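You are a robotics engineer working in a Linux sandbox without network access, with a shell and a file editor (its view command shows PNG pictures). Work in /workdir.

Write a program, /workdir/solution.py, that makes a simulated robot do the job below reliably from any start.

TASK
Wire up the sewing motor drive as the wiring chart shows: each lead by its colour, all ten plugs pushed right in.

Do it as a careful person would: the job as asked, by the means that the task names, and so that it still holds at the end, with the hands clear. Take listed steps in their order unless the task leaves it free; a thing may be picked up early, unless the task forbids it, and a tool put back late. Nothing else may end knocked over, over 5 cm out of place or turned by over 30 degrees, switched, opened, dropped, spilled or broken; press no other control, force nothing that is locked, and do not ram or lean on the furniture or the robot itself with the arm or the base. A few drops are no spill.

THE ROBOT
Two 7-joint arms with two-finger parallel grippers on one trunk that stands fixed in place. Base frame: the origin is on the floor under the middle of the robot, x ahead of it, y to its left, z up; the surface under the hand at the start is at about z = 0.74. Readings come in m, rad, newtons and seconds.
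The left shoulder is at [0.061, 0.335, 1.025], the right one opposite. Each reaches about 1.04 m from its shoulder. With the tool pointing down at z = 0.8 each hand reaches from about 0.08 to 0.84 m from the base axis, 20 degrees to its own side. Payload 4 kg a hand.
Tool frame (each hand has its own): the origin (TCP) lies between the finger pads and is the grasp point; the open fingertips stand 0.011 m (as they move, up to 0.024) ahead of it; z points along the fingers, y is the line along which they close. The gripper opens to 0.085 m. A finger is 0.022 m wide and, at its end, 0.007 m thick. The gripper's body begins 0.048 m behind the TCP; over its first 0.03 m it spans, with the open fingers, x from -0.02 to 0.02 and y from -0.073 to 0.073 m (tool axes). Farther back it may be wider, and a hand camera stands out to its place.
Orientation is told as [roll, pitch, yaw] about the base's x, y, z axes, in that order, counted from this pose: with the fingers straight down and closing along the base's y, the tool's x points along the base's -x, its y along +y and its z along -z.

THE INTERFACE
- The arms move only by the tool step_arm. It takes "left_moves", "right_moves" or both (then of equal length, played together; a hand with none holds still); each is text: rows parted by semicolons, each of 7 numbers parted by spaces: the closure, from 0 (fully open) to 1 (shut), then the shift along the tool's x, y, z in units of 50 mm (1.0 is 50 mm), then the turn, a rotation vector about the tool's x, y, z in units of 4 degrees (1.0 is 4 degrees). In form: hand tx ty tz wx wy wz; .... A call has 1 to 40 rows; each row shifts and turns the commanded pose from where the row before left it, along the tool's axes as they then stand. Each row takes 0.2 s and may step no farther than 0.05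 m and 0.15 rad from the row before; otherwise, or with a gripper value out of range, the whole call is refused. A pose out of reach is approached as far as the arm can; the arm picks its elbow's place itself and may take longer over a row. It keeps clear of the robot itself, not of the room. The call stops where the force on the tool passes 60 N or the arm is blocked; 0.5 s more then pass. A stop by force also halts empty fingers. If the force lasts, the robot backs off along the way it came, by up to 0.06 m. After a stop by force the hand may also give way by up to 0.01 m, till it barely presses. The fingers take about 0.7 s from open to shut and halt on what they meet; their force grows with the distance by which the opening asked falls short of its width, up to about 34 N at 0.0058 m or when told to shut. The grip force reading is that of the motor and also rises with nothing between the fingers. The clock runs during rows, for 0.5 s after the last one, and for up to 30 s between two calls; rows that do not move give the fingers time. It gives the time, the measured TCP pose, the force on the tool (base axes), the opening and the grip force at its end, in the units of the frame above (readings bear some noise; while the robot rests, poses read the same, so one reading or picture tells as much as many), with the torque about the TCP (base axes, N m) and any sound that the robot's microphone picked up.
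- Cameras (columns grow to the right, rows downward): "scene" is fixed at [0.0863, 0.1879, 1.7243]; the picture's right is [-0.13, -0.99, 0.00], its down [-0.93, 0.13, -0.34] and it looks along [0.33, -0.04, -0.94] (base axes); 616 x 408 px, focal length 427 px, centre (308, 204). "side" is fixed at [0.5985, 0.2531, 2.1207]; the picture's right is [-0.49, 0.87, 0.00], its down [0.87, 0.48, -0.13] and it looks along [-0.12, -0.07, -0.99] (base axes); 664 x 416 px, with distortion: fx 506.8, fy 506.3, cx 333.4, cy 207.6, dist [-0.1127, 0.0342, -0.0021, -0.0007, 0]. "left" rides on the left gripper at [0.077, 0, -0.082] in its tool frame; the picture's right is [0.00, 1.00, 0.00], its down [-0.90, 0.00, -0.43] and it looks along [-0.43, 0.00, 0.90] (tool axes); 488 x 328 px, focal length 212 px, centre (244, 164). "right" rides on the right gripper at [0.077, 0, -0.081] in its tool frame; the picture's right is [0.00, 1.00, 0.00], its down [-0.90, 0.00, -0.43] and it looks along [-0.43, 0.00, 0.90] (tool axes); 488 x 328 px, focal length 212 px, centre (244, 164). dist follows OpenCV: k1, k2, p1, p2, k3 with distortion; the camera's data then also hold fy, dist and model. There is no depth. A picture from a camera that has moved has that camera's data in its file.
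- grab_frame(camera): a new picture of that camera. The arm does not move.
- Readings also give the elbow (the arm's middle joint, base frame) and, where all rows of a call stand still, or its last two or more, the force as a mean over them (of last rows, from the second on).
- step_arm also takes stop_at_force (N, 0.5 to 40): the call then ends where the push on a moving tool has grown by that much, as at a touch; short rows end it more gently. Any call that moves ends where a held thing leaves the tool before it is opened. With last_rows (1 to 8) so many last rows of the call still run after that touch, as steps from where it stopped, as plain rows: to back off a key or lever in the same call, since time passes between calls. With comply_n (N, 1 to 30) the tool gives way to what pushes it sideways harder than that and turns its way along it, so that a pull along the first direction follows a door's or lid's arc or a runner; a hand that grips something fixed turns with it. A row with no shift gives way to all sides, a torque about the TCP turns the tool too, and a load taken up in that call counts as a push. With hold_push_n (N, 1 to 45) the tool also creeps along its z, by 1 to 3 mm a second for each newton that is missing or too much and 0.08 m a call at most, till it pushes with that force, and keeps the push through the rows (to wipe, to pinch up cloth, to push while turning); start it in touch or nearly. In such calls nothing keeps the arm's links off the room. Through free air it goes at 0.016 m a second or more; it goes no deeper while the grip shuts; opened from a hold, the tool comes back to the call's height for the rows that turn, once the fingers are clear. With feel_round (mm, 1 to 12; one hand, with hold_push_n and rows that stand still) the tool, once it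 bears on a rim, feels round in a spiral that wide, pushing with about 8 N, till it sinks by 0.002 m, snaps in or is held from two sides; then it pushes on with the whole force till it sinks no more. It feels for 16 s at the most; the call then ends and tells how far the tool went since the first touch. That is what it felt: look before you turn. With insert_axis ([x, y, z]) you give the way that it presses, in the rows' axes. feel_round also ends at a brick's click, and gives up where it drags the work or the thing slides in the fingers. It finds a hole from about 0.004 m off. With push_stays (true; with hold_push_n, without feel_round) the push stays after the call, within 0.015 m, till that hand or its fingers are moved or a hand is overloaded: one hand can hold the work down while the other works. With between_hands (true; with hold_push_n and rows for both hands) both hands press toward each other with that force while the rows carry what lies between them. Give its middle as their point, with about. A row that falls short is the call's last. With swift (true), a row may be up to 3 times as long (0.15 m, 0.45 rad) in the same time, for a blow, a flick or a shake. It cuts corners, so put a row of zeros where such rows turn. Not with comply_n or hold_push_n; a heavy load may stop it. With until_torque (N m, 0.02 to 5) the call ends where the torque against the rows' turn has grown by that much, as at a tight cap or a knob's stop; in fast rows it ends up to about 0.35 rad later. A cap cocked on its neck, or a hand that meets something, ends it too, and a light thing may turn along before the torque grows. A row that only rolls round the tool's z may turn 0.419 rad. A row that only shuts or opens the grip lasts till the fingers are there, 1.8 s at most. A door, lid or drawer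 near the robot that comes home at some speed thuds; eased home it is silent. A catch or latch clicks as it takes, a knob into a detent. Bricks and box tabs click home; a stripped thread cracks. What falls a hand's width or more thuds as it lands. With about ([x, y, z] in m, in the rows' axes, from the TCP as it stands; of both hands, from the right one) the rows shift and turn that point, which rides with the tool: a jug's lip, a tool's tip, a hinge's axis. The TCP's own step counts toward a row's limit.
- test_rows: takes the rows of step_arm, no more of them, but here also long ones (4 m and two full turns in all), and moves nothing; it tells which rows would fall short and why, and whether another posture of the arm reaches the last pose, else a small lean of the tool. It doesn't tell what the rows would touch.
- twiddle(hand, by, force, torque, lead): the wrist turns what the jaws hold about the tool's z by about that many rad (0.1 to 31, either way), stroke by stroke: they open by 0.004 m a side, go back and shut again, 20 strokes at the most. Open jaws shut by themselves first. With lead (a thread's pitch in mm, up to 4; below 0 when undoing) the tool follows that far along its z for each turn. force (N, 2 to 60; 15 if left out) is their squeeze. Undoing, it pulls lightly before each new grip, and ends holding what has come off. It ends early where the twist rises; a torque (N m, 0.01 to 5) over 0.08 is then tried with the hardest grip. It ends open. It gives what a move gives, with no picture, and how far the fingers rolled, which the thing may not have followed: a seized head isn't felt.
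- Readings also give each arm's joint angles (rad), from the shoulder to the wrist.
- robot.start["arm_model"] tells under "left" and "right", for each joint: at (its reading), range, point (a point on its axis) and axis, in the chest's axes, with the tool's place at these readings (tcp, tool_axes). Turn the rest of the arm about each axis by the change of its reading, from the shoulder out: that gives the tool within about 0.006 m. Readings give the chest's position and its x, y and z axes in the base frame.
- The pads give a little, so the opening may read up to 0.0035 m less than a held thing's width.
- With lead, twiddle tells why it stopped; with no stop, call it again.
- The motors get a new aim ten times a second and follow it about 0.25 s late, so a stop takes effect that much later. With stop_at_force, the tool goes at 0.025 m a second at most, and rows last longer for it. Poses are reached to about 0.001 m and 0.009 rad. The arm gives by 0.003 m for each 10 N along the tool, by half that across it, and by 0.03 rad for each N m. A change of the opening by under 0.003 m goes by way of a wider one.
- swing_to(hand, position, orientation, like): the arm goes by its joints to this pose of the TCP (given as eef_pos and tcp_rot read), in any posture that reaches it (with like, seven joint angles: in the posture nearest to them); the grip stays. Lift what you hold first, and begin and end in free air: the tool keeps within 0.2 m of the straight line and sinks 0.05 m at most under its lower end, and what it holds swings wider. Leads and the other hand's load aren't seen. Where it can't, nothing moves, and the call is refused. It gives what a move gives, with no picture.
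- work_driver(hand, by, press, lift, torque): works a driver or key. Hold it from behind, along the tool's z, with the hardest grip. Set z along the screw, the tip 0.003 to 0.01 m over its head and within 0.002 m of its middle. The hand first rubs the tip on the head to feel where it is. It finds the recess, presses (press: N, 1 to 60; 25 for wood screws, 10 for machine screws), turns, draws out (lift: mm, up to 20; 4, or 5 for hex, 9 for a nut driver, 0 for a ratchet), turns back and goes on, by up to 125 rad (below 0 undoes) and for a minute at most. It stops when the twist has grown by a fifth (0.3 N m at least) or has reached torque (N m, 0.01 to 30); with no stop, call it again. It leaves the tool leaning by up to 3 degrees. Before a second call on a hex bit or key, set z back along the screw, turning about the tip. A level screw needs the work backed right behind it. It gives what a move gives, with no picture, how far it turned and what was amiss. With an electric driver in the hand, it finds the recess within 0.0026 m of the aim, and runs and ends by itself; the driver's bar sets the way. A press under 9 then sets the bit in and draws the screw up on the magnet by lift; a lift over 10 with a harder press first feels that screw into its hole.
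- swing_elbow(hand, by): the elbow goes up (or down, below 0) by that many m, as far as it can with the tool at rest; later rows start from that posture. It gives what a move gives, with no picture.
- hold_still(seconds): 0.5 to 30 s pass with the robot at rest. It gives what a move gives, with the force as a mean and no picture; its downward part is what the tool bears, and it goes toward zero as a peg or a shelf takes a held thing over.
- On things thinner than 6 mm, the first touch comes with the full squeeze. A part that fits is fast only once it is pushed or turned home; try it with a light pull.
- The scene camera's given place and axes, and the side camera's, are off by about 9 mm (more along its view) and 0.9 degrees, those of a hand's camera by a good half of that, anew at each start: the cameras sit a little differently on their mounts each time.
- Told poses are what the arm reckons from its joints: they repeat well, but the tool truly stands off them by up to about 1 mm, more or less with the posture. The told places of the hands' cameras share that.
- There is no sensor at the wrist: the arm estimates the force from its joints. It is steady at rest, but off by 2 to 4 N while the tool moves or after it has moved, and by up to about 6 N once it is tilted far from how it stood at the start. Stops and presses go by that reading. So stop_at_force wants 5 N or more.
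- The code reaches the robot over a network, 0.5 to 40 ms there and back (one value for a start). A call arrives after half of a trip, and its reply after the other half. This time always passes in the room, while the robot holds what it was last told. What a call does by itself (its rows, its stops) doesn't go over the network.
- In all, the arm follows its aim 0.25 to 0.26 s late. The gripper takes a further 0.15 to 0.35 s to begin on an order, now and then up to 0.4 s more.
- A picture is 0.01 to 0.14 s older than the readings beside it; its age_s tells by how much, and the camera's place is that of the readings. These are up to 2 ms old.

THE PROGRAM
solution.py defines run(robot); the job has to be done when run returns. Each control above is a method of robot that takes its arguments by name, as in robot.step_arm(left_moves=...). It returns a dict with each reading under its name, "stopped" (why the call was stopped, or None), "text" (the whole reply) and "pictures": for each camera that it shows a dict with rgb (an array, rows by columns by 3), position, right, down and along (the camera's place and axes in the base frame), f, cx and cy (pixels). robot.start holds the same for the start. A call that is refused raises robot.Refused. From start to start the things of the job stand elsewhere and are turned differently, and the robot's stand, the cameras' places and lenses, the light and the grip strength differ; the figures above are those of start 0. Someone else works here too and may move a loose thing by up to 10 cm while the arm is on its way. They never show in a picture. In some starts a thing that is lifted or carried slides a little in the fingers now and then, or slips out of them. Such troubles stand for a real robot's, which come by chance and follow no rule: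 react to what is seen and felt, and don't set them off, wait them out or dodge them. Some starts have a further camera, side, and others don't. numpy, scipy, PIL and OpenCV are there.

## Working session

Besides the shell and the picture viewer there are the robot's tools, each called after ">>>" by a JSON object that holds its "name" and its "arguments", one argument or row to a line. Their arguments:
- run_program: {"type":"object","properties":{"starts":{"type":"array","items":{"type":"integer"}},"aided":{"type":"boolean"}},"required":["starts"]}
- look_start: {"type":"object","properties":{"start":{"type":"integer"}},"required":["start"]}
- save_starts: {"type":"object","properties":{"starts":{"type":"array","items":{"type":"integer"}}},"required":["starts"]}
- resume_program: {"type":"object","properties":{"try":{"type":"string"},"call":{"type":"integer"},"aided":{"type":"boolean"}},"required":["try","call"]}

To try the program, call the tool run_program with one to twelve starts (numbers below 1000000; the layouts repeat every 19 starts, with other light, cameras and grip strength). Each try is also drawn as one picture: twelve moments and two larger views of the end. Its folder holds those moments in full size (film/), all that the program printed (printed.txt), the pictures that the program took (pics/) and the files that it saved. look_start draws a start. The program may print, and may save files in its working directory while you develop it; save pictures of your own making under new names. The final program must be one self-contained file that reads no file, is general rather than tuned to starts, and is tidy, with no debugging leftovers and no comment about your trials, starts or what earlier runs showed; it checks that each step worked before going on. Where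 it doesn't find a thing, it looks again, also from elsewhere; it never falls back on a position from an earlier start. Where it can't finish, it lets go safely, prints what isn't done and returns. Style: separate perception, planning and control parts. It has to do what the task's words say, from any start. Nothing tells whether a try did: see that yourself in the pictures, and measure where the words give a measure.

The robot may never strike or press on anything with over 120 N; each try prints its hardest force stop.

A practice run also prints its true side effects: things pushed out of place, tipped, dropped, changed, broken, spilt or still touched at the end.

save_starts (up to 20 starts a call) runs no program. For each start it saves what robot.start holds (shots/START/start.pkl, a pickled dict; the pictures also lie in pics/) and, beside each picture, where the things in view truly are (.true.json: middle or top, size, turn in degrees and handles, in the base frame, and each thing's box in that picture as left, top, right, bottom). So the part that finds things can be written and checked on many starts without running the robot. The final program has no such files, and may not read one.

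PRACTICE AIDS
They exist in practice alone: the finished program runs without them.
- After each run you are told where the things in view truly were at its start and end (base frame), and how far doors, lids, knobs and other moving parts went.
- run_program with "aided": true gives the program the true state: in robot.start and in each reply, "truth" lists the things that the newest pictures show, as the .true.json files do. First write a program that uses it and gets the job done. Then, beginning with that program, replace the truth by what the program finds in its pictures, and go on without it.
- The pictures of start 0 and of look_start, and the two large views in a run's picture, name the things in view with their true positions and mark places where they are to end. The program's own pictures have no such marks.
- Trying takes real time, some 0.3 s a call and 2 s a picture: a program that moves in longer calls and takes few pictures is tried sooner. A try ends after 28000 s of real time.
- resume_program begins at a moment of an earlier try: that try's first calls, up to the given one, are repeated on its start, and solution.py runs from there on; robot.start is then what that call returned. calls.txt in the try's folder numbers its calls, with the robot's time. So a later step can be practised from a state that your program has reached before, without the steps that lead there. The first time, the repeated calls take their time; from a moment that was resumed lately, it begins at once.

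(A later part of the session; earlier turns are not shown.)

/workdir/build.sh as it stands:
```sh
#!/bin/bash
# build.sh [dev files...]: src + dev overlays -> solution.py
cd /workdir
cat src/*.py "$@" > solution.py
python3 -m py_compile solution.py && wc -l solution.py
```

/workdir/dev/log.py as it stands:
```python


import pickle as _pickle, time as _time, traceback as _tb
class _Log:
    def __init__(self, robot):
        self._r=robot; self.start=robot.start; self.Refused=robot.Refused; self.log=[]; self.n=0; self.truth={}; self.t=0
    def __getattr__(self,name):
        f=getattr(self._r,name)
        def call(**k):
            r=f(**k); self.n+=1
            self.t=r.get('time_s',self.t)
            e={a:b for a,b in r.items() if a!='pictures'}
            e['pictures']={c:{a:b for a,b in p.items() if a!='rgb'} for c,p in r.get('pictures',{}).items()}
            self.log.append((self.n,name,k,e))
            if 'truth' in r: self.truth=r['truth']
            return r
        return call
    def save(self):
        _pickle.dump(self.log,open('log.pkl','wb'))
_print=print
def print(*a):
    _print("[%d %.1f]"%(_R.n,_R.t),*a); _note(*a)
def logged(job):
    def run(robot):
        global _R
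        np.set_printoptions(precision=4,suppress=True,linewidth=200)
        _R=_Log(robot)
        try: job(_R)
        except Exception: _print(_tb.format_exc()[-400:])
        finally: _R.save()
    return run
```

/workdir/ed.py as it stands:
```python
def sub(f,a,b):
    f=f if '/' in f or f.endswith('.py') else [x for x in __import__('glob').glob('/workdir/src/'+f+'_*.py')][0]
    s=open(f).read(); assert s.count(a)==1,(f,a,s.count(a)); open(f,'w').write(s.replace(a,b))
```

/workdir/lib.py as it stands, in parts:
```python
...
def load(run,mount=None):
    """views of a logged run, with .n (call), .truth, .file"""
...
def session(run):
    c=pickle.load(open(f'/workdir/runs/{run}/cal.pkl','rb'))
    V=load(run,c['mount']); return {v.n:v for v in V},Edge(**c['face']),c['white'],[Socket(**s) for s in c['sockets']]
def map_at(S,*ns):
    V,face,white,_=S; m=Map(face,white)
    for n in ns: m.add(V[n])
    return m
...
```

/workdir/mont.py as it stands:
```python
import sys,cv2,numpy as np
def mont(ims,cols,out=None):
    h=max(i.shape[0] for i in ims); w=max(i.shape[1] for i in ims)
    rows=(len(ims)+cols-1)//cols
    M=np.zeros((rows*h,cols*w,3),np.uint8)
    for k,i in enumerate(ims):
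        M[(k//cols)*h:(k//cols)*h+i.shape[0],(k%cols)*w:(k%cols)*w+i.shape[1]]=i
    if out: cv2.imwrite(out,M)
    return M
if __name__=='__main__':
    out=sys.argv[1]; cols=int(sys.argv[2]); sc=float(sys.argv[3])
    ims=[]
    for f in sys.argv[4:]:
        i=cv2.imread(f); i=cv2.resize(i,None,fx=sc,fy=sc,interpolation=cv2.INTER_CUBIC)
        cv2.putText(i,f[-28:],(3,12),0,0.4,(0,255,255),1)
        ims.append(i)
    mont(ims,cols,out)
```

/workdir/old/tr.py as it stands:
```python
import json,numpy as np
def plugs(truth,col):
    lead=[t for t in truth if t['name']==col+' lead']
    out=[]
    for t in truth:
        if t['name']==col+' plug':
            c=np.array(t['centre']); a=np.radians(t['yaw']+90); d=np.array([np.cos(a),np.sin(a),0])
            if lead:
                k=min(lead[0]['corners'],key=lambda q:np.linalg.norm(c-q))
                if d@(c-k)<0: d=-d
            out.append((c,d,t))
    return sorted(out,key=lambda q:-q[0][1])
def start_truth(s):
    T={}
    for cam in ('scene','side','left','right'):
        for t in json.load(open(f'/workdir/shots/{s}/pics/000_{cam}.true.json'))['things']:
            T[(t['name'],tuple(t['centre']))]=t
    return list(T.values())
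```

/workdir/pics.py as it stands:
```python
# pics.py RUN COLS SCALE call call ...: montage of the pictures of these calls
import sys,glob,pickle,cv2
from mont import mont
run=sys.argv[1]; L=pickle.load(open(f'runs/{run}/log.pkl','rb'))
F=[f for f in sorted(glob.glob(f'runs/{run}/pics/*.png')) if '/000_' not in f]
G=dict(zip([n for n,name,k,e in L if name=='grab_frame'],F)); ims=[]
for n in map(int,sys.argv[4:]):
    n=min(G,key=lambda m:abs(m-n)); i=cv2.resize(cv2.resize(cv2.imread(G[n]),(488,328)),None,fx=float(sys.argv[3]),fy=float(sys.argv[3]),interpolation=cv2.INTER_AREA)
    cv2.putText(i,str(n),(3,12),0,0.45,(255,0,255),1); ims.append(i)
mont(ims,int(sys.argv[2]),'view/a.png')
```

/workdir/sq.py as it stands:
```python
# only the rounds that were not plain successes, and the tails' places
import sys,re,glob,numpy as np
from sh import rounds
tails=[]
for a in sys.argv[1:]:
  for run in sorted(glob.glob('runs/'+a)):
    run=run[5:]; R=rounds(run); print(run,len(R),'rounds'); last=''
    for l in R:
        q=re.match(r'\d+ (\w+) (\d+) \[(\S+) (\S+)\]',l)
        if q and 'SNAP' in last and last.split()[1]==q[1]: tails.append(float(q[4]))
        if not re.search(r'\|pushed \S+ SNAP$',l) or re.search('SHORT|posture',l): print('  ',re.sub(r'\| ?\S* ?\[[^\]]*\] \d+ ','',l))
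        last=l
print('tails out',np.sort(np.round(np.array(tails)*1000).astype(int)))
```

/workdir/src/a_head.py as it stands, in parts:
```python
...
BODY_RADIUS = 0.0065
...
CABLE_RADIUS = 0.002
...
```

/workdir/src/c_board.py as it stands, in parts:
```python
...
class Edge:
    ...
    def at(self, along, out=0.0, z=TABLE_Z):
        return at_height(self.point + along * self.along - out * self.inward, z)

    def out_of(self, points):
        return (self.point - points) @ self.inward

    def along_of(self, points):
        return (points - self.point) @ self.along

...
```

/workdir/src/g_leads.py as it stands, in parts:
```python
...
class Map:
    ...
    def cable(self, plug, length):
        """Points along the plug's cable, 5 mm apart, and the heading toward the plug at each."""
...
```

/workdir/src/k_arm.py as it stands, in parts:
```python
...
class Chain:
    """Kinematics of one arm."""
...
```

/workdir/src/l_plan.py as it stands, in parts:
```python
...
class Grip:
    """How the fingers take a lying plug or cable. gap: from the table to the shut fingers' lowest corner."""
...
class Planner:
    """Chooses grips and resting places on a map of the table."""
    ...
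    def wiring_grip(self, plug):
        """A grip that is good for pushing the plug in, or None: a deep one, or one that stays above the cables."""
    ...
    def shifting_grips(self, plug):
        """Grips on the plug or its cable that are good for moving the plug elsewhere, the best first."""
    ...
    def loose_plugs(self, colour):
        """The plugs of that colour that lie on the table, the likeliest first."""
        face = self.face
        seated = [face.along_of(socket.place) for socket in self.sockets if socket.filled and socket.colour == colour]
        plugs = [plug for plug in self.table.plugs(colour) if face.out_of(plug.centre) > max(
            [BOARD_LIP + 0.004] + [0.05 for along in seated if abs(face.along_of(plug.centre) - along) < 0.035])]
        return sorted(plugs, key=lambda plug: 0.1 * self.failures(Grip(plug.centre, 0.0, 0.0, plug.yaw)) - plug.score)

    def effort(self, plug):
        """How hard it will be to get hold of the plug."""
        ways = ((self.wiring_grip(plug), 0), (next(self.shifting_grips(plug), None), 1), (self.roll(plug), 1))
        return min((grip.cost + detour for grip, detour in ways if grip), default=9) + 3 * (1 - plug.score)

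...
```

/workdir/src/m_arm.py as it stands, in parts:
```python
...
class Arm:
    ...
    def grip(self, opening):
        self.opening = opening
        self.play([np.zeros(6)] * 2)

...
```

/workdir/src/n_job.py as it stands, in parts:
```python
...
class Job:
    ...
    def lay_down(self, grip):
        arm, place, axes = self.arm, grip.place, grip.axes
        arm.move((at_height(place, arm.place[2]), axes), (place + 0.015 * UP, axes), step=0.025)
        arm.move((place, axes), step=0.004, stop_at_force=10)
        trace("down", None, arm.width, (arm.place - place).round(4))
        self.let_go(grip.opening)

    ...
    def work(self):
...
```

```bash
cd /workdir && python3 - <<'E'
import sys; sys.path.insert(0,'/workdir')
from ed import sub
sub('n','''        """Open the hand and take it clear of the work."""
        arm = self.arm
        arm.grip(max(arm.opening, 0.025))
        arm.move''','''        """Lay down what the hand still holds, and take the hand clear of the work."""
        arm, face = self.arm, self.face
        if not arm.opening and arm.width > CABLE_RADIUS:
            self.lay_down(Grip(face.at(face.along_of(arm.place), 0.12), BODY_RADIUS, 0.025, face.yaw, gap=0.003))
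        arm.move''')
E
./build.sh dev/log.py dev/trace.py; python3 -c "print([(n,n%19) for n in (3006,3012,3020,3013,3015,3011,3014,3004,3003,3019,3008,3002)])"
```

```text
1375 solution.py
[(3006, 4), (3012, 10), (3020, 18), (3013, 11), (3015, 13), (3011, 9), (3014, 12), (3004, 2), (3003, 1), (3019, 17), (3008, 6), (3002, 0)]
```

>>> {"name": "run_program", "arguments": {
  "starts": [3006,3012,3020,3013,3015,3011,3014,3004,3003,3019],
  "aided": true
}}

```text
start 3006: the program ran to its end; ended at 522 s after 318 calls; force stops 0; side effects: none; picture: runs/024_start3006/film.png
truly, at the start (base frame, m): black lead middle [0.558, -0.04, 0.742]; black plug middle [0.565, 0.147, 0.746], turned -178.0 degrees; black plug middle [0.548, -0.226, 0.746], turned -176.0 degrees; yellow lead middle [0.489, -0.081, 0.745]; yellow plug middle [0.62, 0.031, 0.747], turned 103.0 degrees; yellow plug middle [0.441, -0.251, 0.747], turned 1.0 degrees; blue lead middle [0.606, 0.02, 0.742]; blue plug middle [0.603, 0.207, 0.746], turned -174.0 degrees; blue plug middle [0.609, -0.167, 0.746], turned -172.0 degrees; red lead middle [0.551, 0.133, 0.743]; red plug middle [0.59, 0.312, 0.746], turned -23.0 degrees; red plug middle [0.592, -0.037, 0.747], turned -156.0 degrees; green lead middle [0.53, 0.048, 0.744]; green plug middle [0.51, 0.234, 0.746], turned 11.0 degrees; green plug middle [0.505, -0.137, 0.746], turned 165.0 degrees; brown darning wool middle [0.432, -0.4, 0.761], turned -90.0 degrees
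truly, at the end (base frame, m): black lead middle [0.549, 0.219, 0.76]; black plug middle [0.642, 0.293, 0.782], turned 114.0 degrees; black plug middle [0.642, 0.14, 0.782], turned 89.0 degrees; yellow lead middle [0.553, 0.007, 0.763]; yellow plug middle [0.642, -0.087, 0.782], turned -106.0 degrees; yellow plug middle [0.642, 0.1, 0.782], turned 87.0 degrees; blue lead middle [0.55, 0.139, 0.758]; blue plug middle [0.642, 0.213, 0.782], turned -92.0 degrees; blue plug middle [0.642, 0.06, 0.782], turned -75.0 degrees; red lead middle [0.552, -0.065, 0.761]; red plug middle [0.642, 0.02, 0.782], turned 149.0 degrees; red plug middle [0.642, -0.159, 0.782], turned -95.0 degrees; green lead middle [0.556, -0.11, 0.763]; green plug middle [0.644, -0.207, 0.782], turned 91.0 degrees; green plug middle [0.644, -0.02, 0.782], turned 91.0 degrees; red button tube middle [0.432, -0.55, 0.762], turned -90.0 degrees
[318 522.0] filled 10

start 3012: the program ran to its end; ended at 599 s after 370 calls; force stops 0; side effects: none; picture: runs/024_start3012/film.png
truly, at the start (base frame, m): black lead middle [0.496, -0.023, 0.747]; black plug middle [0.385, 0.094, 0.749], turned 174.0 degrees; black plug middle [0.51, -0.199, 0.746], turned 176.0 degrees; yellow lead middle [0.398, -0.054, 0.742]; yellow plug middle [0.391, 0.132, 0.746], turned -78.0 degrees; yellow plug middle [0.401, -0.241, 0.746], turned -173.0 degrees; blue lead middle [0.519, 0.065, 0.743]; blue plug middle [0.53, 0.25, 0.746], turned -18.0 degrees; blue plug middle [0.542, -0.119, 0.747], turned 168.0 degrees; red lead middle [0.378, 0.065, 0.742]; red plug middle [0.382, 0.251, 0.746], turned -174.0 degrees; red plug middle [0.375, -0.122, 0.746], turned -175.0 degrees; green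 lead middle [0.422, 0.105, 0.742]; green plug middle [0.422, 0.294, 0.746], turned -175.0 degrees; green plug middle [0.423, -0.084, 0.746], turned -173.0 degrees; case lid middle [0.55, -0.405, 0.776], turned -180.0 degrees
truly, at the end (base frame, m): black lead middle [0.449, 0.222, 0.76]; black plug middle [0.542, 0.14, 0.782], turned -93.0 degrees; black plug middle [0.542, 0.293, 0.782], turned -95.0 degrees; yellow lead middle [0.453, 0.007, 0.76]; yellow plug middle [0.542, -0.087, 0.782], turned -90.0 degrees; yellow plug middle [0.542, 0.1, 0.782], turned 81.0 degrees; blue lead middle [0.454, 0.121, 0.763]; blue plug middle [0.542, 0.213, 0.782], turned 89.0 degrees; blue plug middle [0.542, 0.06, 0.782], turned 91.0 degrees; red lead middle [0.452, -0.069, 0.763]; red plug middle [0.542, -0.159, 0.782], turned -89.0 degrees; red plug middle [0.542, 0.02, 0.782], turned -91.0 degrees; green lead middle [0.453, -0.111, 0.761]; green plug middle [0.544, -0.207, 0.782], turned -89.0 degrees; green plug middle [0.544, -0.02, 0.782], turned -80.0 degrees; red button tube middle [0.332, -0.55, 0.762], turned -90.0 degrees
[370 599.2] filled 10

start 3020: the program ran to its end; ended at 577 s after 353 calls; force stops 0; side effects: none; picture: runs/024_start3020/film.png
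truly, at the start (base frame, m): black lead middle [0.478, -0.086, 0.749]; black plug middle [0.462, 0.1, 0.746], turned -177.0 degrees; black plug middle [0.498, -0.271, 0.746], turned 8.0 degrees; yellow lead middle [0.475, -0.084, 0.746]; yellow plug middle [0.5, 0.101, 0.746], turned -7.0 degrees; yellow plug middle [0.442, -0.268, 0.746], turned 166.0 degrees; blue lead middle [0.486, 0.017, 0.744]; blue plug middle [0.483, 0.203, 0.746], turned 9.0 degrees; blue plug middle [0.476, -0.167, 0.747], turned 166.0 degrees; red lead middle [0.351, 0.196, 0.742]; red plug middle [0.396, 0.377, 0.746], turned 172.0 degrees; red plug middle [0.307, 0.014, 0.746], turned 173.0 degrees; green lead middle [0.392, 0.105, 0.742]; green plug middle [0.357, 0.29, 0.747], turned 30.0 degrees; green plug middle [0.425, -0.081, 0.746], turned -165.0 degrees; case lid middle [0.55, -0.405, 0.776], turned -180.0 degrees
truly, at the end (base frame, m): black lead middle [0.45, 0.221, 0.759]; black plug middle [0.542, 0.293, 0.782], turned -91.0 degrees; black plug middle [0.542, 0.14, 0.782], turned 89.0 degrees; yellow lead middle [0.46, -0.005, 0.765]; yellow plug middle [0.542, 0.1, 0.782], turned -90.0 degrees; yellow plug middle [0.542, -0.087, 0.782], turned -93.0 degrees; blue lead middle [0.449, 0.139, 0.761]; blue plug middle [0.542, 0.213, 0.782], turned 136.0 degrees; blue plug middle [0.542, 0.06, 0.782], turned 86.0 degrees; red lead middle [0.452, -0.067, 0.762]; red plug middle [0.542, 0.02, 0.782], turned 166.0 degrees; red plug middle [0.542, -0.159, 0.782], turned 91.0 degrees; green lead middle [0.454, -0.111, 0.761]; green plug middle [0.544, -0.02, 0.782], turned -87.0 degrees; green plug middle [0.544, -0.207, 0.782], turned 57.0 degrees; red button tube middle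 [0.332, -0.55, 0.762], turned -90.0 degrees
[353 576.8] filled 10

start 3013: the program ran to its end; ended at 500 s after 305 calls; force stops 0; side effects: none; picture: runs/024_start3013/film.png
truly, at the start (base frame, m): black lead middle [0.454, -0.016, 0.747]; black plug middle [0.486, 0.166, 0.746], turned -16.0 degrees; black plug middle [0.463, -0.201, 0.746], turned -172.0 degrees; yellow lead middle [0.318, -0.017, 0.744]; yellow plug middle [0.276, 0.164, 0.746], turned 15.0 degrees; yellow plug middle [0.368, -0.197, 0.746], turned -164.0 degrees; blue lead middle [0.452, 0.083, 0.746]; blue plug middle [0.443, 0.269, 0.746], turned 178.0 degrees; blue plug middle [0.485, -0.1, 0.746], turned 16.0 degrees; red lead middle [0.31, 0.075, 0.742]; red plug middle [0.305, 0.261, 0.746], turned -174.0 degrees; red plug middle [0.314, -0.112, 0.746], turned -170.0 degrees; green lead middle [0.395, 0.123, 0.742]; green plug middle [0.398, 0.312, 0.746], turned -176.0 degrees; green plug middle [0.393, -0.066, 0.746], turned -174.0 degrees; case lid middle [0.5, -0.405, 0.776], turned -180.0 degrees
truly, at the end (base frame, m): black lead middle [0.404, 0.237, 0.765]; black plug middle [0.492, 0.14, 0.782], turned -89.0 degrees; black plug middle [0.492, 0.293, 0.782], turned -96.0 degrees; yellow lead middle [0.404, 0.005, 0.759]; yellow plug middle [0.492, 0.1, 0.782], turned 94.0 degrees; yellow plug middle [0.492, -0.087, 0.782], turned -86.0 degrees; blue lead middle [0.401, 0.133, 0.762]; blue plug middle [0.492, 0.213, 0.782], turned 86.0 degrees; blue plug middle [0.492, 0.06, 0.782], turned 165.0 degrees; red lead middle [0.402, -0.067, 0.76]; red plug middle [0.492, 0.02, 0.781], turned -102.0 degrees; red plug middle [0.492,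 -0.159, 0.782], turned 60.0 degrees; green lead middle [0.403, -0.112, 0.761]; green plug middle [0.494, -0.02, 0.782], turned 91.0 degrees; green plug middle [0.494, -0.207, 0.782], turned 88.0 degrees; red button tube middle [0.282, -0.55, 0.762], turned -90.0 degrees
[305 499.8] filled 10

start 3015: the program ran to its end; ended at 589 s after 371 calls; force stops 0; side effects: none; picture: runs/024_start3015/film.png
truly, at the start (base frame, m): black lead middle [0.625, 0.024, 0.742]; black plug middle [0.624, 0.211, 0.746], turned -174.0 degrees; black plug middle [0.626, -0.162, 0.746], turned -173.0 degrees; yellow lead middle [0.535, -0.005, 0.742]; yellow plug middle [0.493, 0.177, 0.746], turned -162.0 degrees; yellow plug middle [0.576, -0.187, 0.746], turned -161.0 degrees; blue lead middle [0.6, 0.113, 0.743]; blue plug middle [0.59, 0.3, 0.747], turned 174.0 degrees; blue plug middle [0.608, -0.073, 0.746], turned -10.0 degrees; red lead middle [0.48, 0.016, 0.742]; red plug middle [0.43, 0.196, 0.746], turned -159.0 degrees; red plug middle [0.531, -0.164, 0.746], turned -159.0 degrees; green lead middle [0.581, 0.201, 0.742]; green plug middle [0.613, 0.387, 0.746], turned 176.0 degrees; green plug middle [0.55, 0.014, 0.746], turned 178.0 degrees; brown darning wool middle [0.432, -0.35, 0.761], turned -90.0 degrees
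truly, at the end (base frame, m): black lead middle [0.55, 0.264, 0.765]; black plug middle [0.642, 0.343, 0.782], turned 82.0 degrees; black plug middle [0.642, 0.19, 0.782], turned -91.0 degrees; yellow lead middle [0.557, 0.058, 0.762]; yellow plug middle [0.642, -0.037, 0.782], turned 90.0 degrees; yellow plug middle [0.642, 0.15, 0.782], turned 90.0 degrees; blue lead middle [0.552, 0.181, 0.763]; blue plug middle [0.642, 0.263, 0.782], turned -90.0 degrees; blue plug middle [0.641, 0.11, 0.781], turned -93.0 degrees; red lead middle [0.553, -0.017, 0.76]; red plug middle [0.642, 0.07, 0.782], turned 121.0 degrees; red plug middle [0.642, -0.109, 0.782], turned 87.0 degrees; green lead middle [0.554, -0.06, 0.761]; green plug middle [0.644, -0.157, 0.782], turned 84.0 degrees; green plug middle [0.644, 0.03, 0.782], turned 42.0 degrees; red button tube middle [0.432, -0.5, 0.762], turned -90.0 degrees
[371 588.6] filled 10

start 3011: the program ran to its end; ended at 549 s after 331 calls; force stops 0; side effects: none; picture: runs/024_start3011/film.png
truly, at the start (base frame, m): black lead middle [0.525, -0.068, 0.742]; black plug middle [0.528, 0.119, 0.746], turned -176.0 degrees; black plug middle [0.52, -0.254, 0.746], turned -177.0 degrees; yellow lead middle [0.372, -0.032, 0.742]; yellow plug middle [0.321, 0.147, 0.746], turned -159.0 degrees; yellow plug middle [0.424, -0.212, 0.746], turned -157.0 degrees; blue lead middle [0.49, -0.001, 0.744]; blue plug middle [0.488, 0.183, 0.746], turned 3.0 degrees; blue plug middle [0.433, -0.17, 0.747], turned 128.0 degrees; red lead middle [0.382, 0.181, 0.742]; red plug middle [0.392, 0.368, 0.746], turned -177.0 degrees; red plug middle [0.373, -0.005, 0.746], turned -177.0 degrees; green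 lead middle [0.472, 0.069, 0.742]; green plug middle [0.46, 0.257, 0.746], turned -172.0 degrees; green plug middle [0.483, -0.12, 0.746], turned -11.0 degrees; case lid middle [0.55, -0.405, 0.776], turned -180.0 degrees
truly, at the end (base frame, m): black lead middle [0.451, 0.199, 0.766]; black plug middle [0.542, 0.293, 0.782], turned 90.0 degrees; black plug middle [0.542, 0.14, 0.782], turned -90.0 degrees; yellow lead middle [0.454, 0.009, 0.76]; yellow plug middle [0.542, -0.087, 0.782], turned -91.0 degrees; yellow plug middle [0.542, 0.1, 0.782], turned -80.0 degrees; blue lead middle [0.45, 0.143, 0.759]; blue plug middle [0.541, 0.213, 0.783], turned -81.0 degrees; blue plug middle [0.542, 0.06, 0.781], turned -80.0 degrees; red lead middle [0.452, -0.066, 0.761]; red plug middle [0.542, 0.02, 0.782], turned 98.0 degrees; red plug middle [0.542, -0.159, 0.781], turned 82.0 degrees; green lead middle [0.454, -0.111, 0.76]; green plug middle [0.544, -0.207, 0.782], turned -90.0 degrees; green plug middle [0.544, -0.02, 0.782], turned -91.0 degrees; red button tube middle [0.332, -0.55, 0.762], turned -90.0 degrees
[331 549.5] filled 10

start 3014: the program ran to its end; ended at 517 s after 318 calls; force stops 0; side effects: none; picture: runs/024_start3014/film.png
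truly, at the start (base frame, m): black lead middle [0.452, 0.07, 0.744]; black plug middle [0.463, 0.255, 0.746], turned -177.0 degrees; black plug middle [0.402, -0.107, 0.747], turned -10.0 degrees; yellow lead middle [0.462, -0.098, 0.743]; yellow plug middle [0.408, 0.081, 0.747], turned -173.0 degrees; yellow plug middle [0.506, -0.279, 0.746], turned 3.0 degrees; blue lead middle [0.501, 0.048, 0.742]; blue plug middle [0.506, 0.234, 0.746], turned -177.0 degrees; blue plug middle [0.495, -0.139, 0.746], turned -175.0 degrees; red lead middle [0.361, 0.195, 0.742]; red plug middle [0.374, 0.381, 0.746], turned -179.0 degrees; red plug middle [0.348, 0.009, 0.746], turned -178.0 degrees; green lead middle [0.407, -0.014, 0.742]; green plug middle [0.434, 0.173, 0.746], turned 176.0 degrees; green plug middle [0.381, -0.201, 0.746], turned 179.0 degrees; case lid middle [0.55, -0.405, 0.776], turned -180.0 degrees
truly, at the end (base frame, m): black lead middle [0.449, 0.217, 0.76]; black plug middle [0.542, 0.293, 0.782], turned 121.0 degrees; black plug middle [0.542, 0.14, 0.782], turned -96.0 degrees; yellow lead middle [0.455, 0.009, 0.759]; yellow plug middle [0.542, -0.087, 0.782], turned -93.0 degrees; yellow plug middle [0.542, 0.1, 0.782], turned 95.0 degrees; blue lead middle [0.449, 0.133, 0.759]; blue plug middle [0.542, 0.06, 0.782], turned -91.0 degrees; blue plug middle [0.542, 0.213, 0.782], turned -91.0 degrees; red lead middle [0.452, -0.067, 0.761]; red plug middle [0.542, 0.02, 0.782], turned 95.0 degrees; red plug middle [0.542, -0.159, 0.782], turned 87.0 degrees; green lead middle [0.454, -0.111, 0.76]; green plug middle [0.544, -0.207, 0.782], turned -95.0 degrees; green plug middle [0.544, -0.02, 0.782], turned -79.0 degrees; red button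 tube middle [0.332, -0.55, 0.762], turned -90.0 degrees
[318 516.9] filled 10

start 3004: the program ran to its end; ended at 525 s after 318 calls; force stops 0; side effects: none; picture: runs/024_start3004/film.png
truly, at the start (base frame, m): black lead middle [0.439, -0.005, 0.742]; black plug middle [0.424, 0.179, 0.746], turned 179.0 degrees; black plug middle [0.471, -0.188, 0.746], turned -169.0 degrees; yellow lead middle [0.359, -0.067, 0.742]; yellow plug middle [0.351, 0.12, 0.746], turned -173.0 degrees; yellow plug middle [0.367, -0.253, 0.746], turned -172.0 degrees; blue lead middle [0.447, 0.081, 0.743]; blue plug middle [0.446, 0.267, 0.746], turned 2.0 degrees; blue plug middle [0.469, -0.103, 0.747], turned -179.0 degrees; red lead middle [0.311, 0.035, 0.742]; red plug middle [0.332, 0.221, 0.746], turned 179.0 degrees; red plug middle [0.29, -0.15, 0.746], turned 179.0 degrees; green lead middle [0.399, -0.037, 0.742]; green plug middle [0.385, 0.152, 0.746], turned -171.0 degrees; green plug middle [0.413, -0.225, 0.746], turned -169.0 degrees; case lid middle [0.5, -0.405, 0.776], turned -180.0 degrees
truly, at the end (base frame, m): black lead middle [0.399, 0.216, 0.759]; black plug middle [0.492, 0.293, 0.782], turned 143.0 degrees; black plug middle [0.492, 0.14, 0.781], turned -62.0 degrees; yellow lead middle [0.404, 0.008, 0.76]; yellow plug middle [0.492, -0.087, 0.782], turned -100.0 degrees; yellow plug middle [0.492, 0.1, 0.782], turned 62.0 degrees; blue lead middle [0.399, 0.137, 0.758]; blue plug middle [0.491, 0.213, 0.781], turned 148.0 degrees; blue plug middle [0.492, 0.06, 0.781], turned 52.0 degrees; red lead middle [0.402, -0.068, 0.762]; red plug middle [0.492, -0.159, 0.782], turned -144.0 degrees; red plug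 middle [0.492, 0.02, 0.781], turned -71.0 degrees; green lead middle [0.404, -0.112, 0.759]; green plug middle [0.494, -0.207, 0.782], turned -93.0 degrees; green plug middle [0.494, -0.02, 0.782], turned -54.0 degrees; red button tube middle [0.282, -0.55, 0.762], turned -90.0 degrees
[318 524.7] filled 10

start 3003: the program ran to its end; ended at 587 s after 346 calls; force stops 0; side effects: none; picture: runs/024_start3003/film.png
truly, at the start (base frame, m): black lead middle [0.454, -0.047, 0.743]; black plug middle [0.457, 0.139, 0.747], turned 166.0 degrees; black plug middle [0.449, -0.234, 0.746], turned -4.0 degrees; yellow lead middle [0.395, -0.012, 0.742]; yellow plug middle [0.397, 0.174, 0.746], turned -176.0 degrees; yellow plug middle [0.392, -0.199, 0.746], turned -175.0 degrees; blue lead middle [0.491, 0.017, 0.742]; blue plug middle [0.496, 0.204, 0.746], turned -174.0 degrees; blue plug middle [0.486, -0.169, 0.746], turned -175.0 degrees; red lead middle [0.328, 0.009, 0.742]; red plug middle [0.337, 0.195, 0.746], turned -177.0 degrees; red plug middle [0.319, -0.178, 0.746], turned -177.0 degrees; green lead middle [0.477, 0.156, 0.742]; green plug middle [0.508, 0.342, 0.746], turned 178.0 degrees; green plug middle [0.424, -0.024, 0.746], turned 170.0 degrees; case lid middle [0.55, -0.405, 0.776], turned -180.0 degrees
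truly, at the end (base frame, m): black lead middle [0.45, 0.213, 0.764]; black plug middle [0.542, 0.14, 0.782], turned 89.0 degrees; black plug middle [0.542, 0.293, 0.781], turned 105.0 degrees; yellow lead middle [0.454, 0.009, 0.759]; yellow plug middle [0.542, -0.087, 0.781], turned -100.0 degrees; yellow plug middle [0.542, 0.1, 0.782], turned -90.0 degrees; blue lead middle [0.45, 0.138, 0.759]; blue plug middle [0.542, 0.213, 0.782], turned -99.0 degrees; blue plug middle [0.542, 0.06, 0.782], turned -88.0 degrees; red lead middle [0.452, -0.067, 0.761]; red plug middle [0.542, 0.02, 0.782], turned 84.0 degrees; red plug middle [0.542, -0.159, 0.782], turned 80.0 degrees; green lead middle [0.454, -0.112, 0.759]; green plug middle [0.544, -0.207, 0.782], turned -102.0 degrees; green plug middle [0.544, -0.02, 0.782], turned 10.0 degrees; red button tube middle [0.332, -0.55, 0.762], turned -90.0 degrees
[346 587.4] filled 10

start 3019: the program ran to its end; ended at 549 s after 335 calls; force stops 0; side effects: none; picture: runs/024_start3019/film.png
truly, at the start (base frame, m): black lead middle [0.44, -0.038, 0.744]; black plug middle [0.471, 0.146, 0.749], turned 46.0 degrees; black plug middle [0.413, -0.223, 0.746], turned 177.0 degrees; yellow lead middle [0.345, 0.01, 0.742]; yellow plug middle [0.334, 0.196, 0.746], turned -172.0 degrees; yellow plug middle [0.356, -0.176, 0.746], turned -169.0 degrees; blue lead middle [0.463, 0.16, 0.742]; blue plug middle [0.459, 0.347, 0.746], turned -173.0 degrees; blue plug middle [0.464, -0.027, 0.746], turned -176.0 degrees; red lead middle [0.307, 0.088, 0.742]; red plug middle [0.31, 0.275, 0.746], turned -175.0 degrees; red plug middle [0.304, -0.098, 0.746], turned -175.0 degrees; green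 lead middle [0.399, 0.206, 0.742]; green plug middle [0.414, 0.395, 0.746], turned -180.0 degrees; green plug middle [0.384, 0.018, 0.746], turned -178.0 degrees; case lid middle [0.5, -0.355, 0.776], turned -180.0 degrees
truly, at the end (base frame, m): black lead middle [0.399, 0.264, 0.763]; black plug middle [0.491, 0.343, 0.782], turned 89.0 degrees; black plug middle [0.492, 0.19, 0.782], turned 102.0 degrees; yellow lead middle [0.403, 0.057, 0.76]; yellow plug middle [0.492, -0.037, 0.782], turned -93.0 degrees; yellow plug middle [0.492, 0.15, 0.782], turned 37.0 degrees; blue lead middle [0.399, 0.189, 0.759]; blue plug middle [0.492, 0.11, 0.782], turned -92.0 degrees; blue plug middle [0.492, 0.263, 0.782], turned -85.0 degrees; red lead middle [0.402, -0.017, 0.761]; red plug middle [0.492, 0.07, 0.781], turned 103.0 degrees; red plug middle [0.492, -0.109, 0.781], turned 77.0 degrees; green lead middle [0.404, -0.062, 0.76]; green plug middle [0.494, 0.03, 0.782], turned -95.0 degrees; green plug middle [0.494, -0.157, 0.782], turned 91.0 degrees; red button tube middle [0.282, -0.5, 0.762], turned -90.0 degrees
[335 548.8] filled 10
```

```bash
cd /workdir && cp -r src old/v5 && python3 sq.py '024*' | cut -c1-150; python3 t17.py '024*' | cut -c1-150
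```

```text
024_start3003 11 rounds
   58 green 10 [-0.298 0.271] -113 0.7 '' |z-1.5 c0.00 |pushed -16.9  |felt -9.1  |again -7.2  |again -3.4 SNAP
   106 black 3 [-0.037 0.237] -119 0.95 '' |z-0.5 c0.76 |pushed -9.5  |felt 7.9  |again 7.6  |again 7.5  |again 7.0  |again 6.7  |again 2.1 
024_start3004 12 rounds
   58 blue 2 [0.217 0.062] 92 0.98 'H' |z-0.5 c1.50 |cable l-8 c0.84 0.056,0.183,99>0.106,0.153,99
   223 red 9 'unseen' |cable l0 c0.05 0.230,-0.033,6>0.133,-0.139,71
024_start3006 12 rounds
   58 blue 2 [0.157 0.052] 89 0.99 'H' |z-0.5 c- |plug l-14 c0.24 0.052,0.156,90>0.092,0.156,90
   223 green 10 [-0.3 0.116] -52 0.95 '' |z-0.5 c- |cable l0 c0.80 0.163,-0.243,-63>0.213,-0.093,-63
024_start3011 13 rounds
   22 black 1 [-0.305 0.035] -90 0.95 'H' |z0.5 c- |plug l20 c0.35 0.037,-0.305,-89>0.097,-0.305,-112
   55 black 1 [0.22 0.014] 77 0.68 '' |z0.5 c- |drag r0.0 o0 yaw0 t6 l0 gap11.5 cost1.20 out0.020 a |touched [0.0002 -0.0006 -0.0005]
   66 black 1 [0.221 0.015] 69 0.67 '' |z-0.5 c- |cable l-8 c1.38 0.047,0.154,47>0.127,0.194,47
   99 green 7 [-0.168 0.073] -84 0.98 'H' |z-0.5 c0.05 |pushed -13.5  |felt 0.2 SNAP
024_start3012 16 rounds
   22 blue 2 [0.202 0.027] 82 1.0 '' |z0.5 c- |drag r0.0 o0 yaw-0 t6 l0 gap11.5 cost1.20 out0.021  |touched [0.0002 -0.0009 0.0008]
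   33 blue 2 [0.202 0.039] 85 0.99 '' |z-0.5 c- |plug l-20 c0.35 0.037,0.202,86>0.087,0.212,86
   66 blue 5 [-0.143 0.02] -63 0.98 '' |z-0.5 c- |cable l0 c0.98 0.063,-0.049,-54>0.144,-0.009,-54
   81 blue 5 [-0.125 0.106] -74 0.98 '' |z-0.5 c0.11 |missed 21.2 mm wide 6.0 mm off.
   110 black 1 [-0.228 0.046] -101 0.99 'H' |z-0.5 c- |plug l14 c0.24 0.044,-0.227,-102>0.104,-0.317,-102
   275 red 9 'unseen' |cable l0 c0.01 0.234,-0.043,6>0.135,-0.142,71
024_start3013 12 rounds
   142 green 7 [0.26 0.106] 89 0.98 'H' |z-0.5 c1.72 |cable l0 c0.68 0.104,0.207,96>0.144,0.257,28
   pressed 1 0.0129 [-0.2 0.3 -0.2] [3.1 -0.1 -0.2] False
024_start3014 13 rounds
   58 blue 2 [-0.189 0.063] -89 0.99 'H' |z0.5 c3.47 |cable l8 c0.84 0.060,-0.154,-83>0.110,-0.174,-106
   115 yellow 4 [0.038 0.145] 109 0.95 'H' |z-0.5 c- |cable l0 c0.68 0.122,-0.010,-67>0.132,0.040,-134
   pressed 5 0.0127 [0.1 -0.2 0.1] [1.4 -0.1 0.2] False
024_start3015 15 rounds
   34 blue 2 [0.255 0.065] 91 0.98 '' |z-0.5 c2.52 |cable l-8 c1.08 0.057,0.180,91>0.087,0.190,91
   85 black 1 [0.166 0.031] 91 0.93 'H' |z0.5 c- |drag r0.0 o0 yaw-0 t6 l0 gap11.5 cost1.20 out0.026  |touched [0.0012 -0.0005 0.0008]
   96 black 1 [0.165 0.05] 91 0.99 'H' |z0.5 c- |plug l-14 c0.24 0.051,0.164,91>0.111,0.144,91
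   195 yellow 4 [0.134 0.158] 95 0.63 'H' |z-0.5 c4.30 |cable l0 c0.92 0.143,0.042,92>0.093,0.012,92
   210 yellow 4 [0.093 0.131] 113 0.97 'H' |z-2.5 c3.44 |cable l0 c0.74 0.105,0.033,110>0.095,0.053,110
024_start3019 13 rounds
   40 black 1 [0.3 0.02] 40 0.95 '' |z-0.5 c- |cable l0 c0.74 0.069,0.259,26>0.139,0.359,26
   73 blue 2 [-0.075 0.042] -88 0.99 'H' |z-0.5 c- |plug l20 c0.35 0.040,-0.075,-91>0.090,-0.095,-91
   154 green 10 [-0.261 0.207] -75 0.97 '' |z-0.5 c0.00 |pushed -13.1  |felt -0.7 SNAP
   198 yellow 8 'unseen' |cable l0 c0.00 0.234,0.070,12>0.136,-0.012,71
024_start3020 15 rounds
   58 black 1 [0.051 0.088] 71 0.96 'H' |z-0.5 c11.74 |cable l0 c1.97 0.121,-0.069,76>0.171,-0.079,76 |missed 15.5 mm wide 3.8 mm off.
   69 black 1 [0.051 0.088] 71 0.93 'H' |z-0.5 c9.25 |cable l0 c3.34 0.122,-0.068,76>0.172,-0.078,76 |missed 15.5 mm wide 3.4 mm off.
   80 black 1 [0.051 0.088] 69 0.97 'H' |z-0.5 c9.55 |plug l-20 c7.85 0.082,0.059,70>0.122,0.049,70
   137 blue 2 [0.223 0.065] 87 0.99 'H' |z-0.5 c2.05 |cable l-8 c0.84 0.062,0.188,94>0.092,0.168,94 |missed 15.2 mm wide 1.8 mm off.
   148 blue 2 [0.222 0.065] 87 0.99 'H' |z-0.5 c1.61 |cable l-8 c0.96 0.061,0.167,93>0.091,0.147,93
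tails out [ 14  20  20  58  63  80  84 116 132 137 146 165 167 177 179 181 183 184
 187 193 194 195 196 196 196 197 198 201 204 204 204 204 206 206 207 208
 215 221 221 229 230 237 267 267 271 273 274]
024_start3003 34 green 7 H [24 23  0  0  0] black 0.07 outs [0.1, 0.11]>[0.15, 0.12]
024_start3006 40 red 9 w [123  52  92   0  14] yellow 0.05 outs [0.03, 0.21]>[0.08, 0.23]
024_start3011 99 green 7 H [149 296   0   0   0] blue 0.17 outs [0.08, 0.12]>[0.16, 0.09]
024_start3012 66 blue 5 s [189   0   0   0   0] yellow 0.08 outs [0.16, 0.15]>[0.16, 0.07]
024_start3020 95 black 1 H [ 0 10 25  0 17] blue 0.08 outs [0.07, 0.09]>[0.06, 0.12]
```

```bash
cd /workdir && python3 sh.py 024_start3003:100-150 | cut -c1-220; python3 t20.py '024*' | cut -c1-200; python3 pics.py 024_start3003 3 0.8 108 118 140; cp view/a.png view/b.png; python3 pics.py 024_start3020 3 0.8 58 82 95; python3 -c "
import cv2,numpy as np
cv2.imwrite('view/a.png',np.vstack([cv2.imread('view/b.png'),cv2.imread('view/a.png')]))"
```

```text
024_start3003
  106 black 3 [-0.037 0.237] -119 0.95 '' |z-0.5 c0.76 |S [-0.9 0.4 23.] 87 |pushed -9.5  |felt 7.9  |again 7.6  |again 7.5  |again 7.0  |again 6.7  |again 2.1 
  140 black 3 [-0.012 0.045] -51 0.97 '' |z-0.5 c0.30 | [-2.8 -0.1 20.4] 90 |pushed 0.6 SNAP
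024_start3003 green 10 tip [-29.7  -0.   23.7] grip [-8.4, 0.6, 19.2, 82] end [-8.8, -0.4, 19.6, 82] off al -0.7 z 1.7 lean [-3. -8.  1.] depth-pin -16.9
024_start3003 black 3 tip [-28.   -0.   24.6] grip [-0.2, 0.4, 22.2, 89] end [-0.9, 0.4, 23.0, 87] off al 0.3 z 0.4 lean [ 0. -4. -0.] depth-pin -9.5
024_start3011 green 7 tip [-29.9   0.   23.6] grip [-5.0, 0.0, 19.5, 90] end [-5.5, -0.4, 19.2, 95] off al -0.3 z 1.4 lean [-0. -8. -0.] depth-pin -13.5
024_start3019 green 10 tip [-29.3  -0.   23.4] grip [-4.7, 0.6, 19.5, 90] end [-4.8, -0.5, 19.8, 90] off al -0.2 z 0.4 lean [-0. -8.  0.] depth-pin -13.1
```

View /workdir/view/a.png

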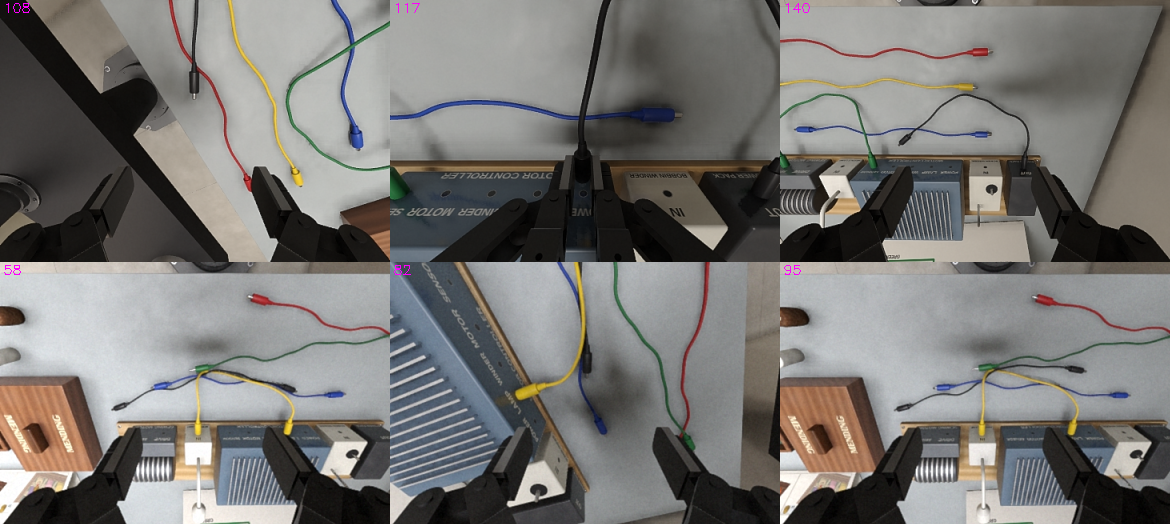

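```bash
cd /workdir && cat > t21.py <<'E'
from lib import *
S=session('024_start3020'); st=pickle.load(open('shots/18/start.pkl','rb'))
for ns in ((56,58),(67,69),(78,80)):
    m=map_at(S,*ns); so=S[3]
    for s in so: s.filled=s.colour==2
    P=Planner(m,so,Chain(st,'left'),[])
    for p in P.loose_plugs(0):
        g=next(P.shifting_grips(p),None); w=P.wiring_grip(p)
        print(ns,round(m.face.along_of(p.centre),3),round(m.face.out_of(p.centre),3),round(np.degrees(p.yaw)),'s%.2f eff %.2f'%(p.score,P.effort(p)),w and round(w.cost,2),g and (round(g.cost,2),g.radius),len(m.cable(p,.3)[0]))
E
python3 t21.py
```

```text
(56, 58) 0.051 0.088 71 s0.96 eff 0.88 0.77 (np.float64(0.98), 0.0065) 60
(56, 58) -0.306 0.046 -67 s0.93 eff 1.96 None (np.float64(0.74), 0.002) 60
(56, 58) -0.058 0.121 80 s0.54 eff 2.08 0.71 (np.float64(0.93), 0.0065) 53
(67, 69) 0.051 0.088 71 s0.93 eff 0.34 0.13 (np.float64(0.22), 0.0065) 34
(67, 69) -0.307 0.046 -67 s0.91 eff 2.02 None (np.float64(0.74), 0.002) 31
(78, 80) 0.051 0.088 69 s0.97 eff 1.26 1.16 (np.float64(1.48), 0.0065) 60
(78, 80) -0.306 0.046 -67 s0.93 eff 1.96 None (np.float64(0.74), 0.002) 60
```

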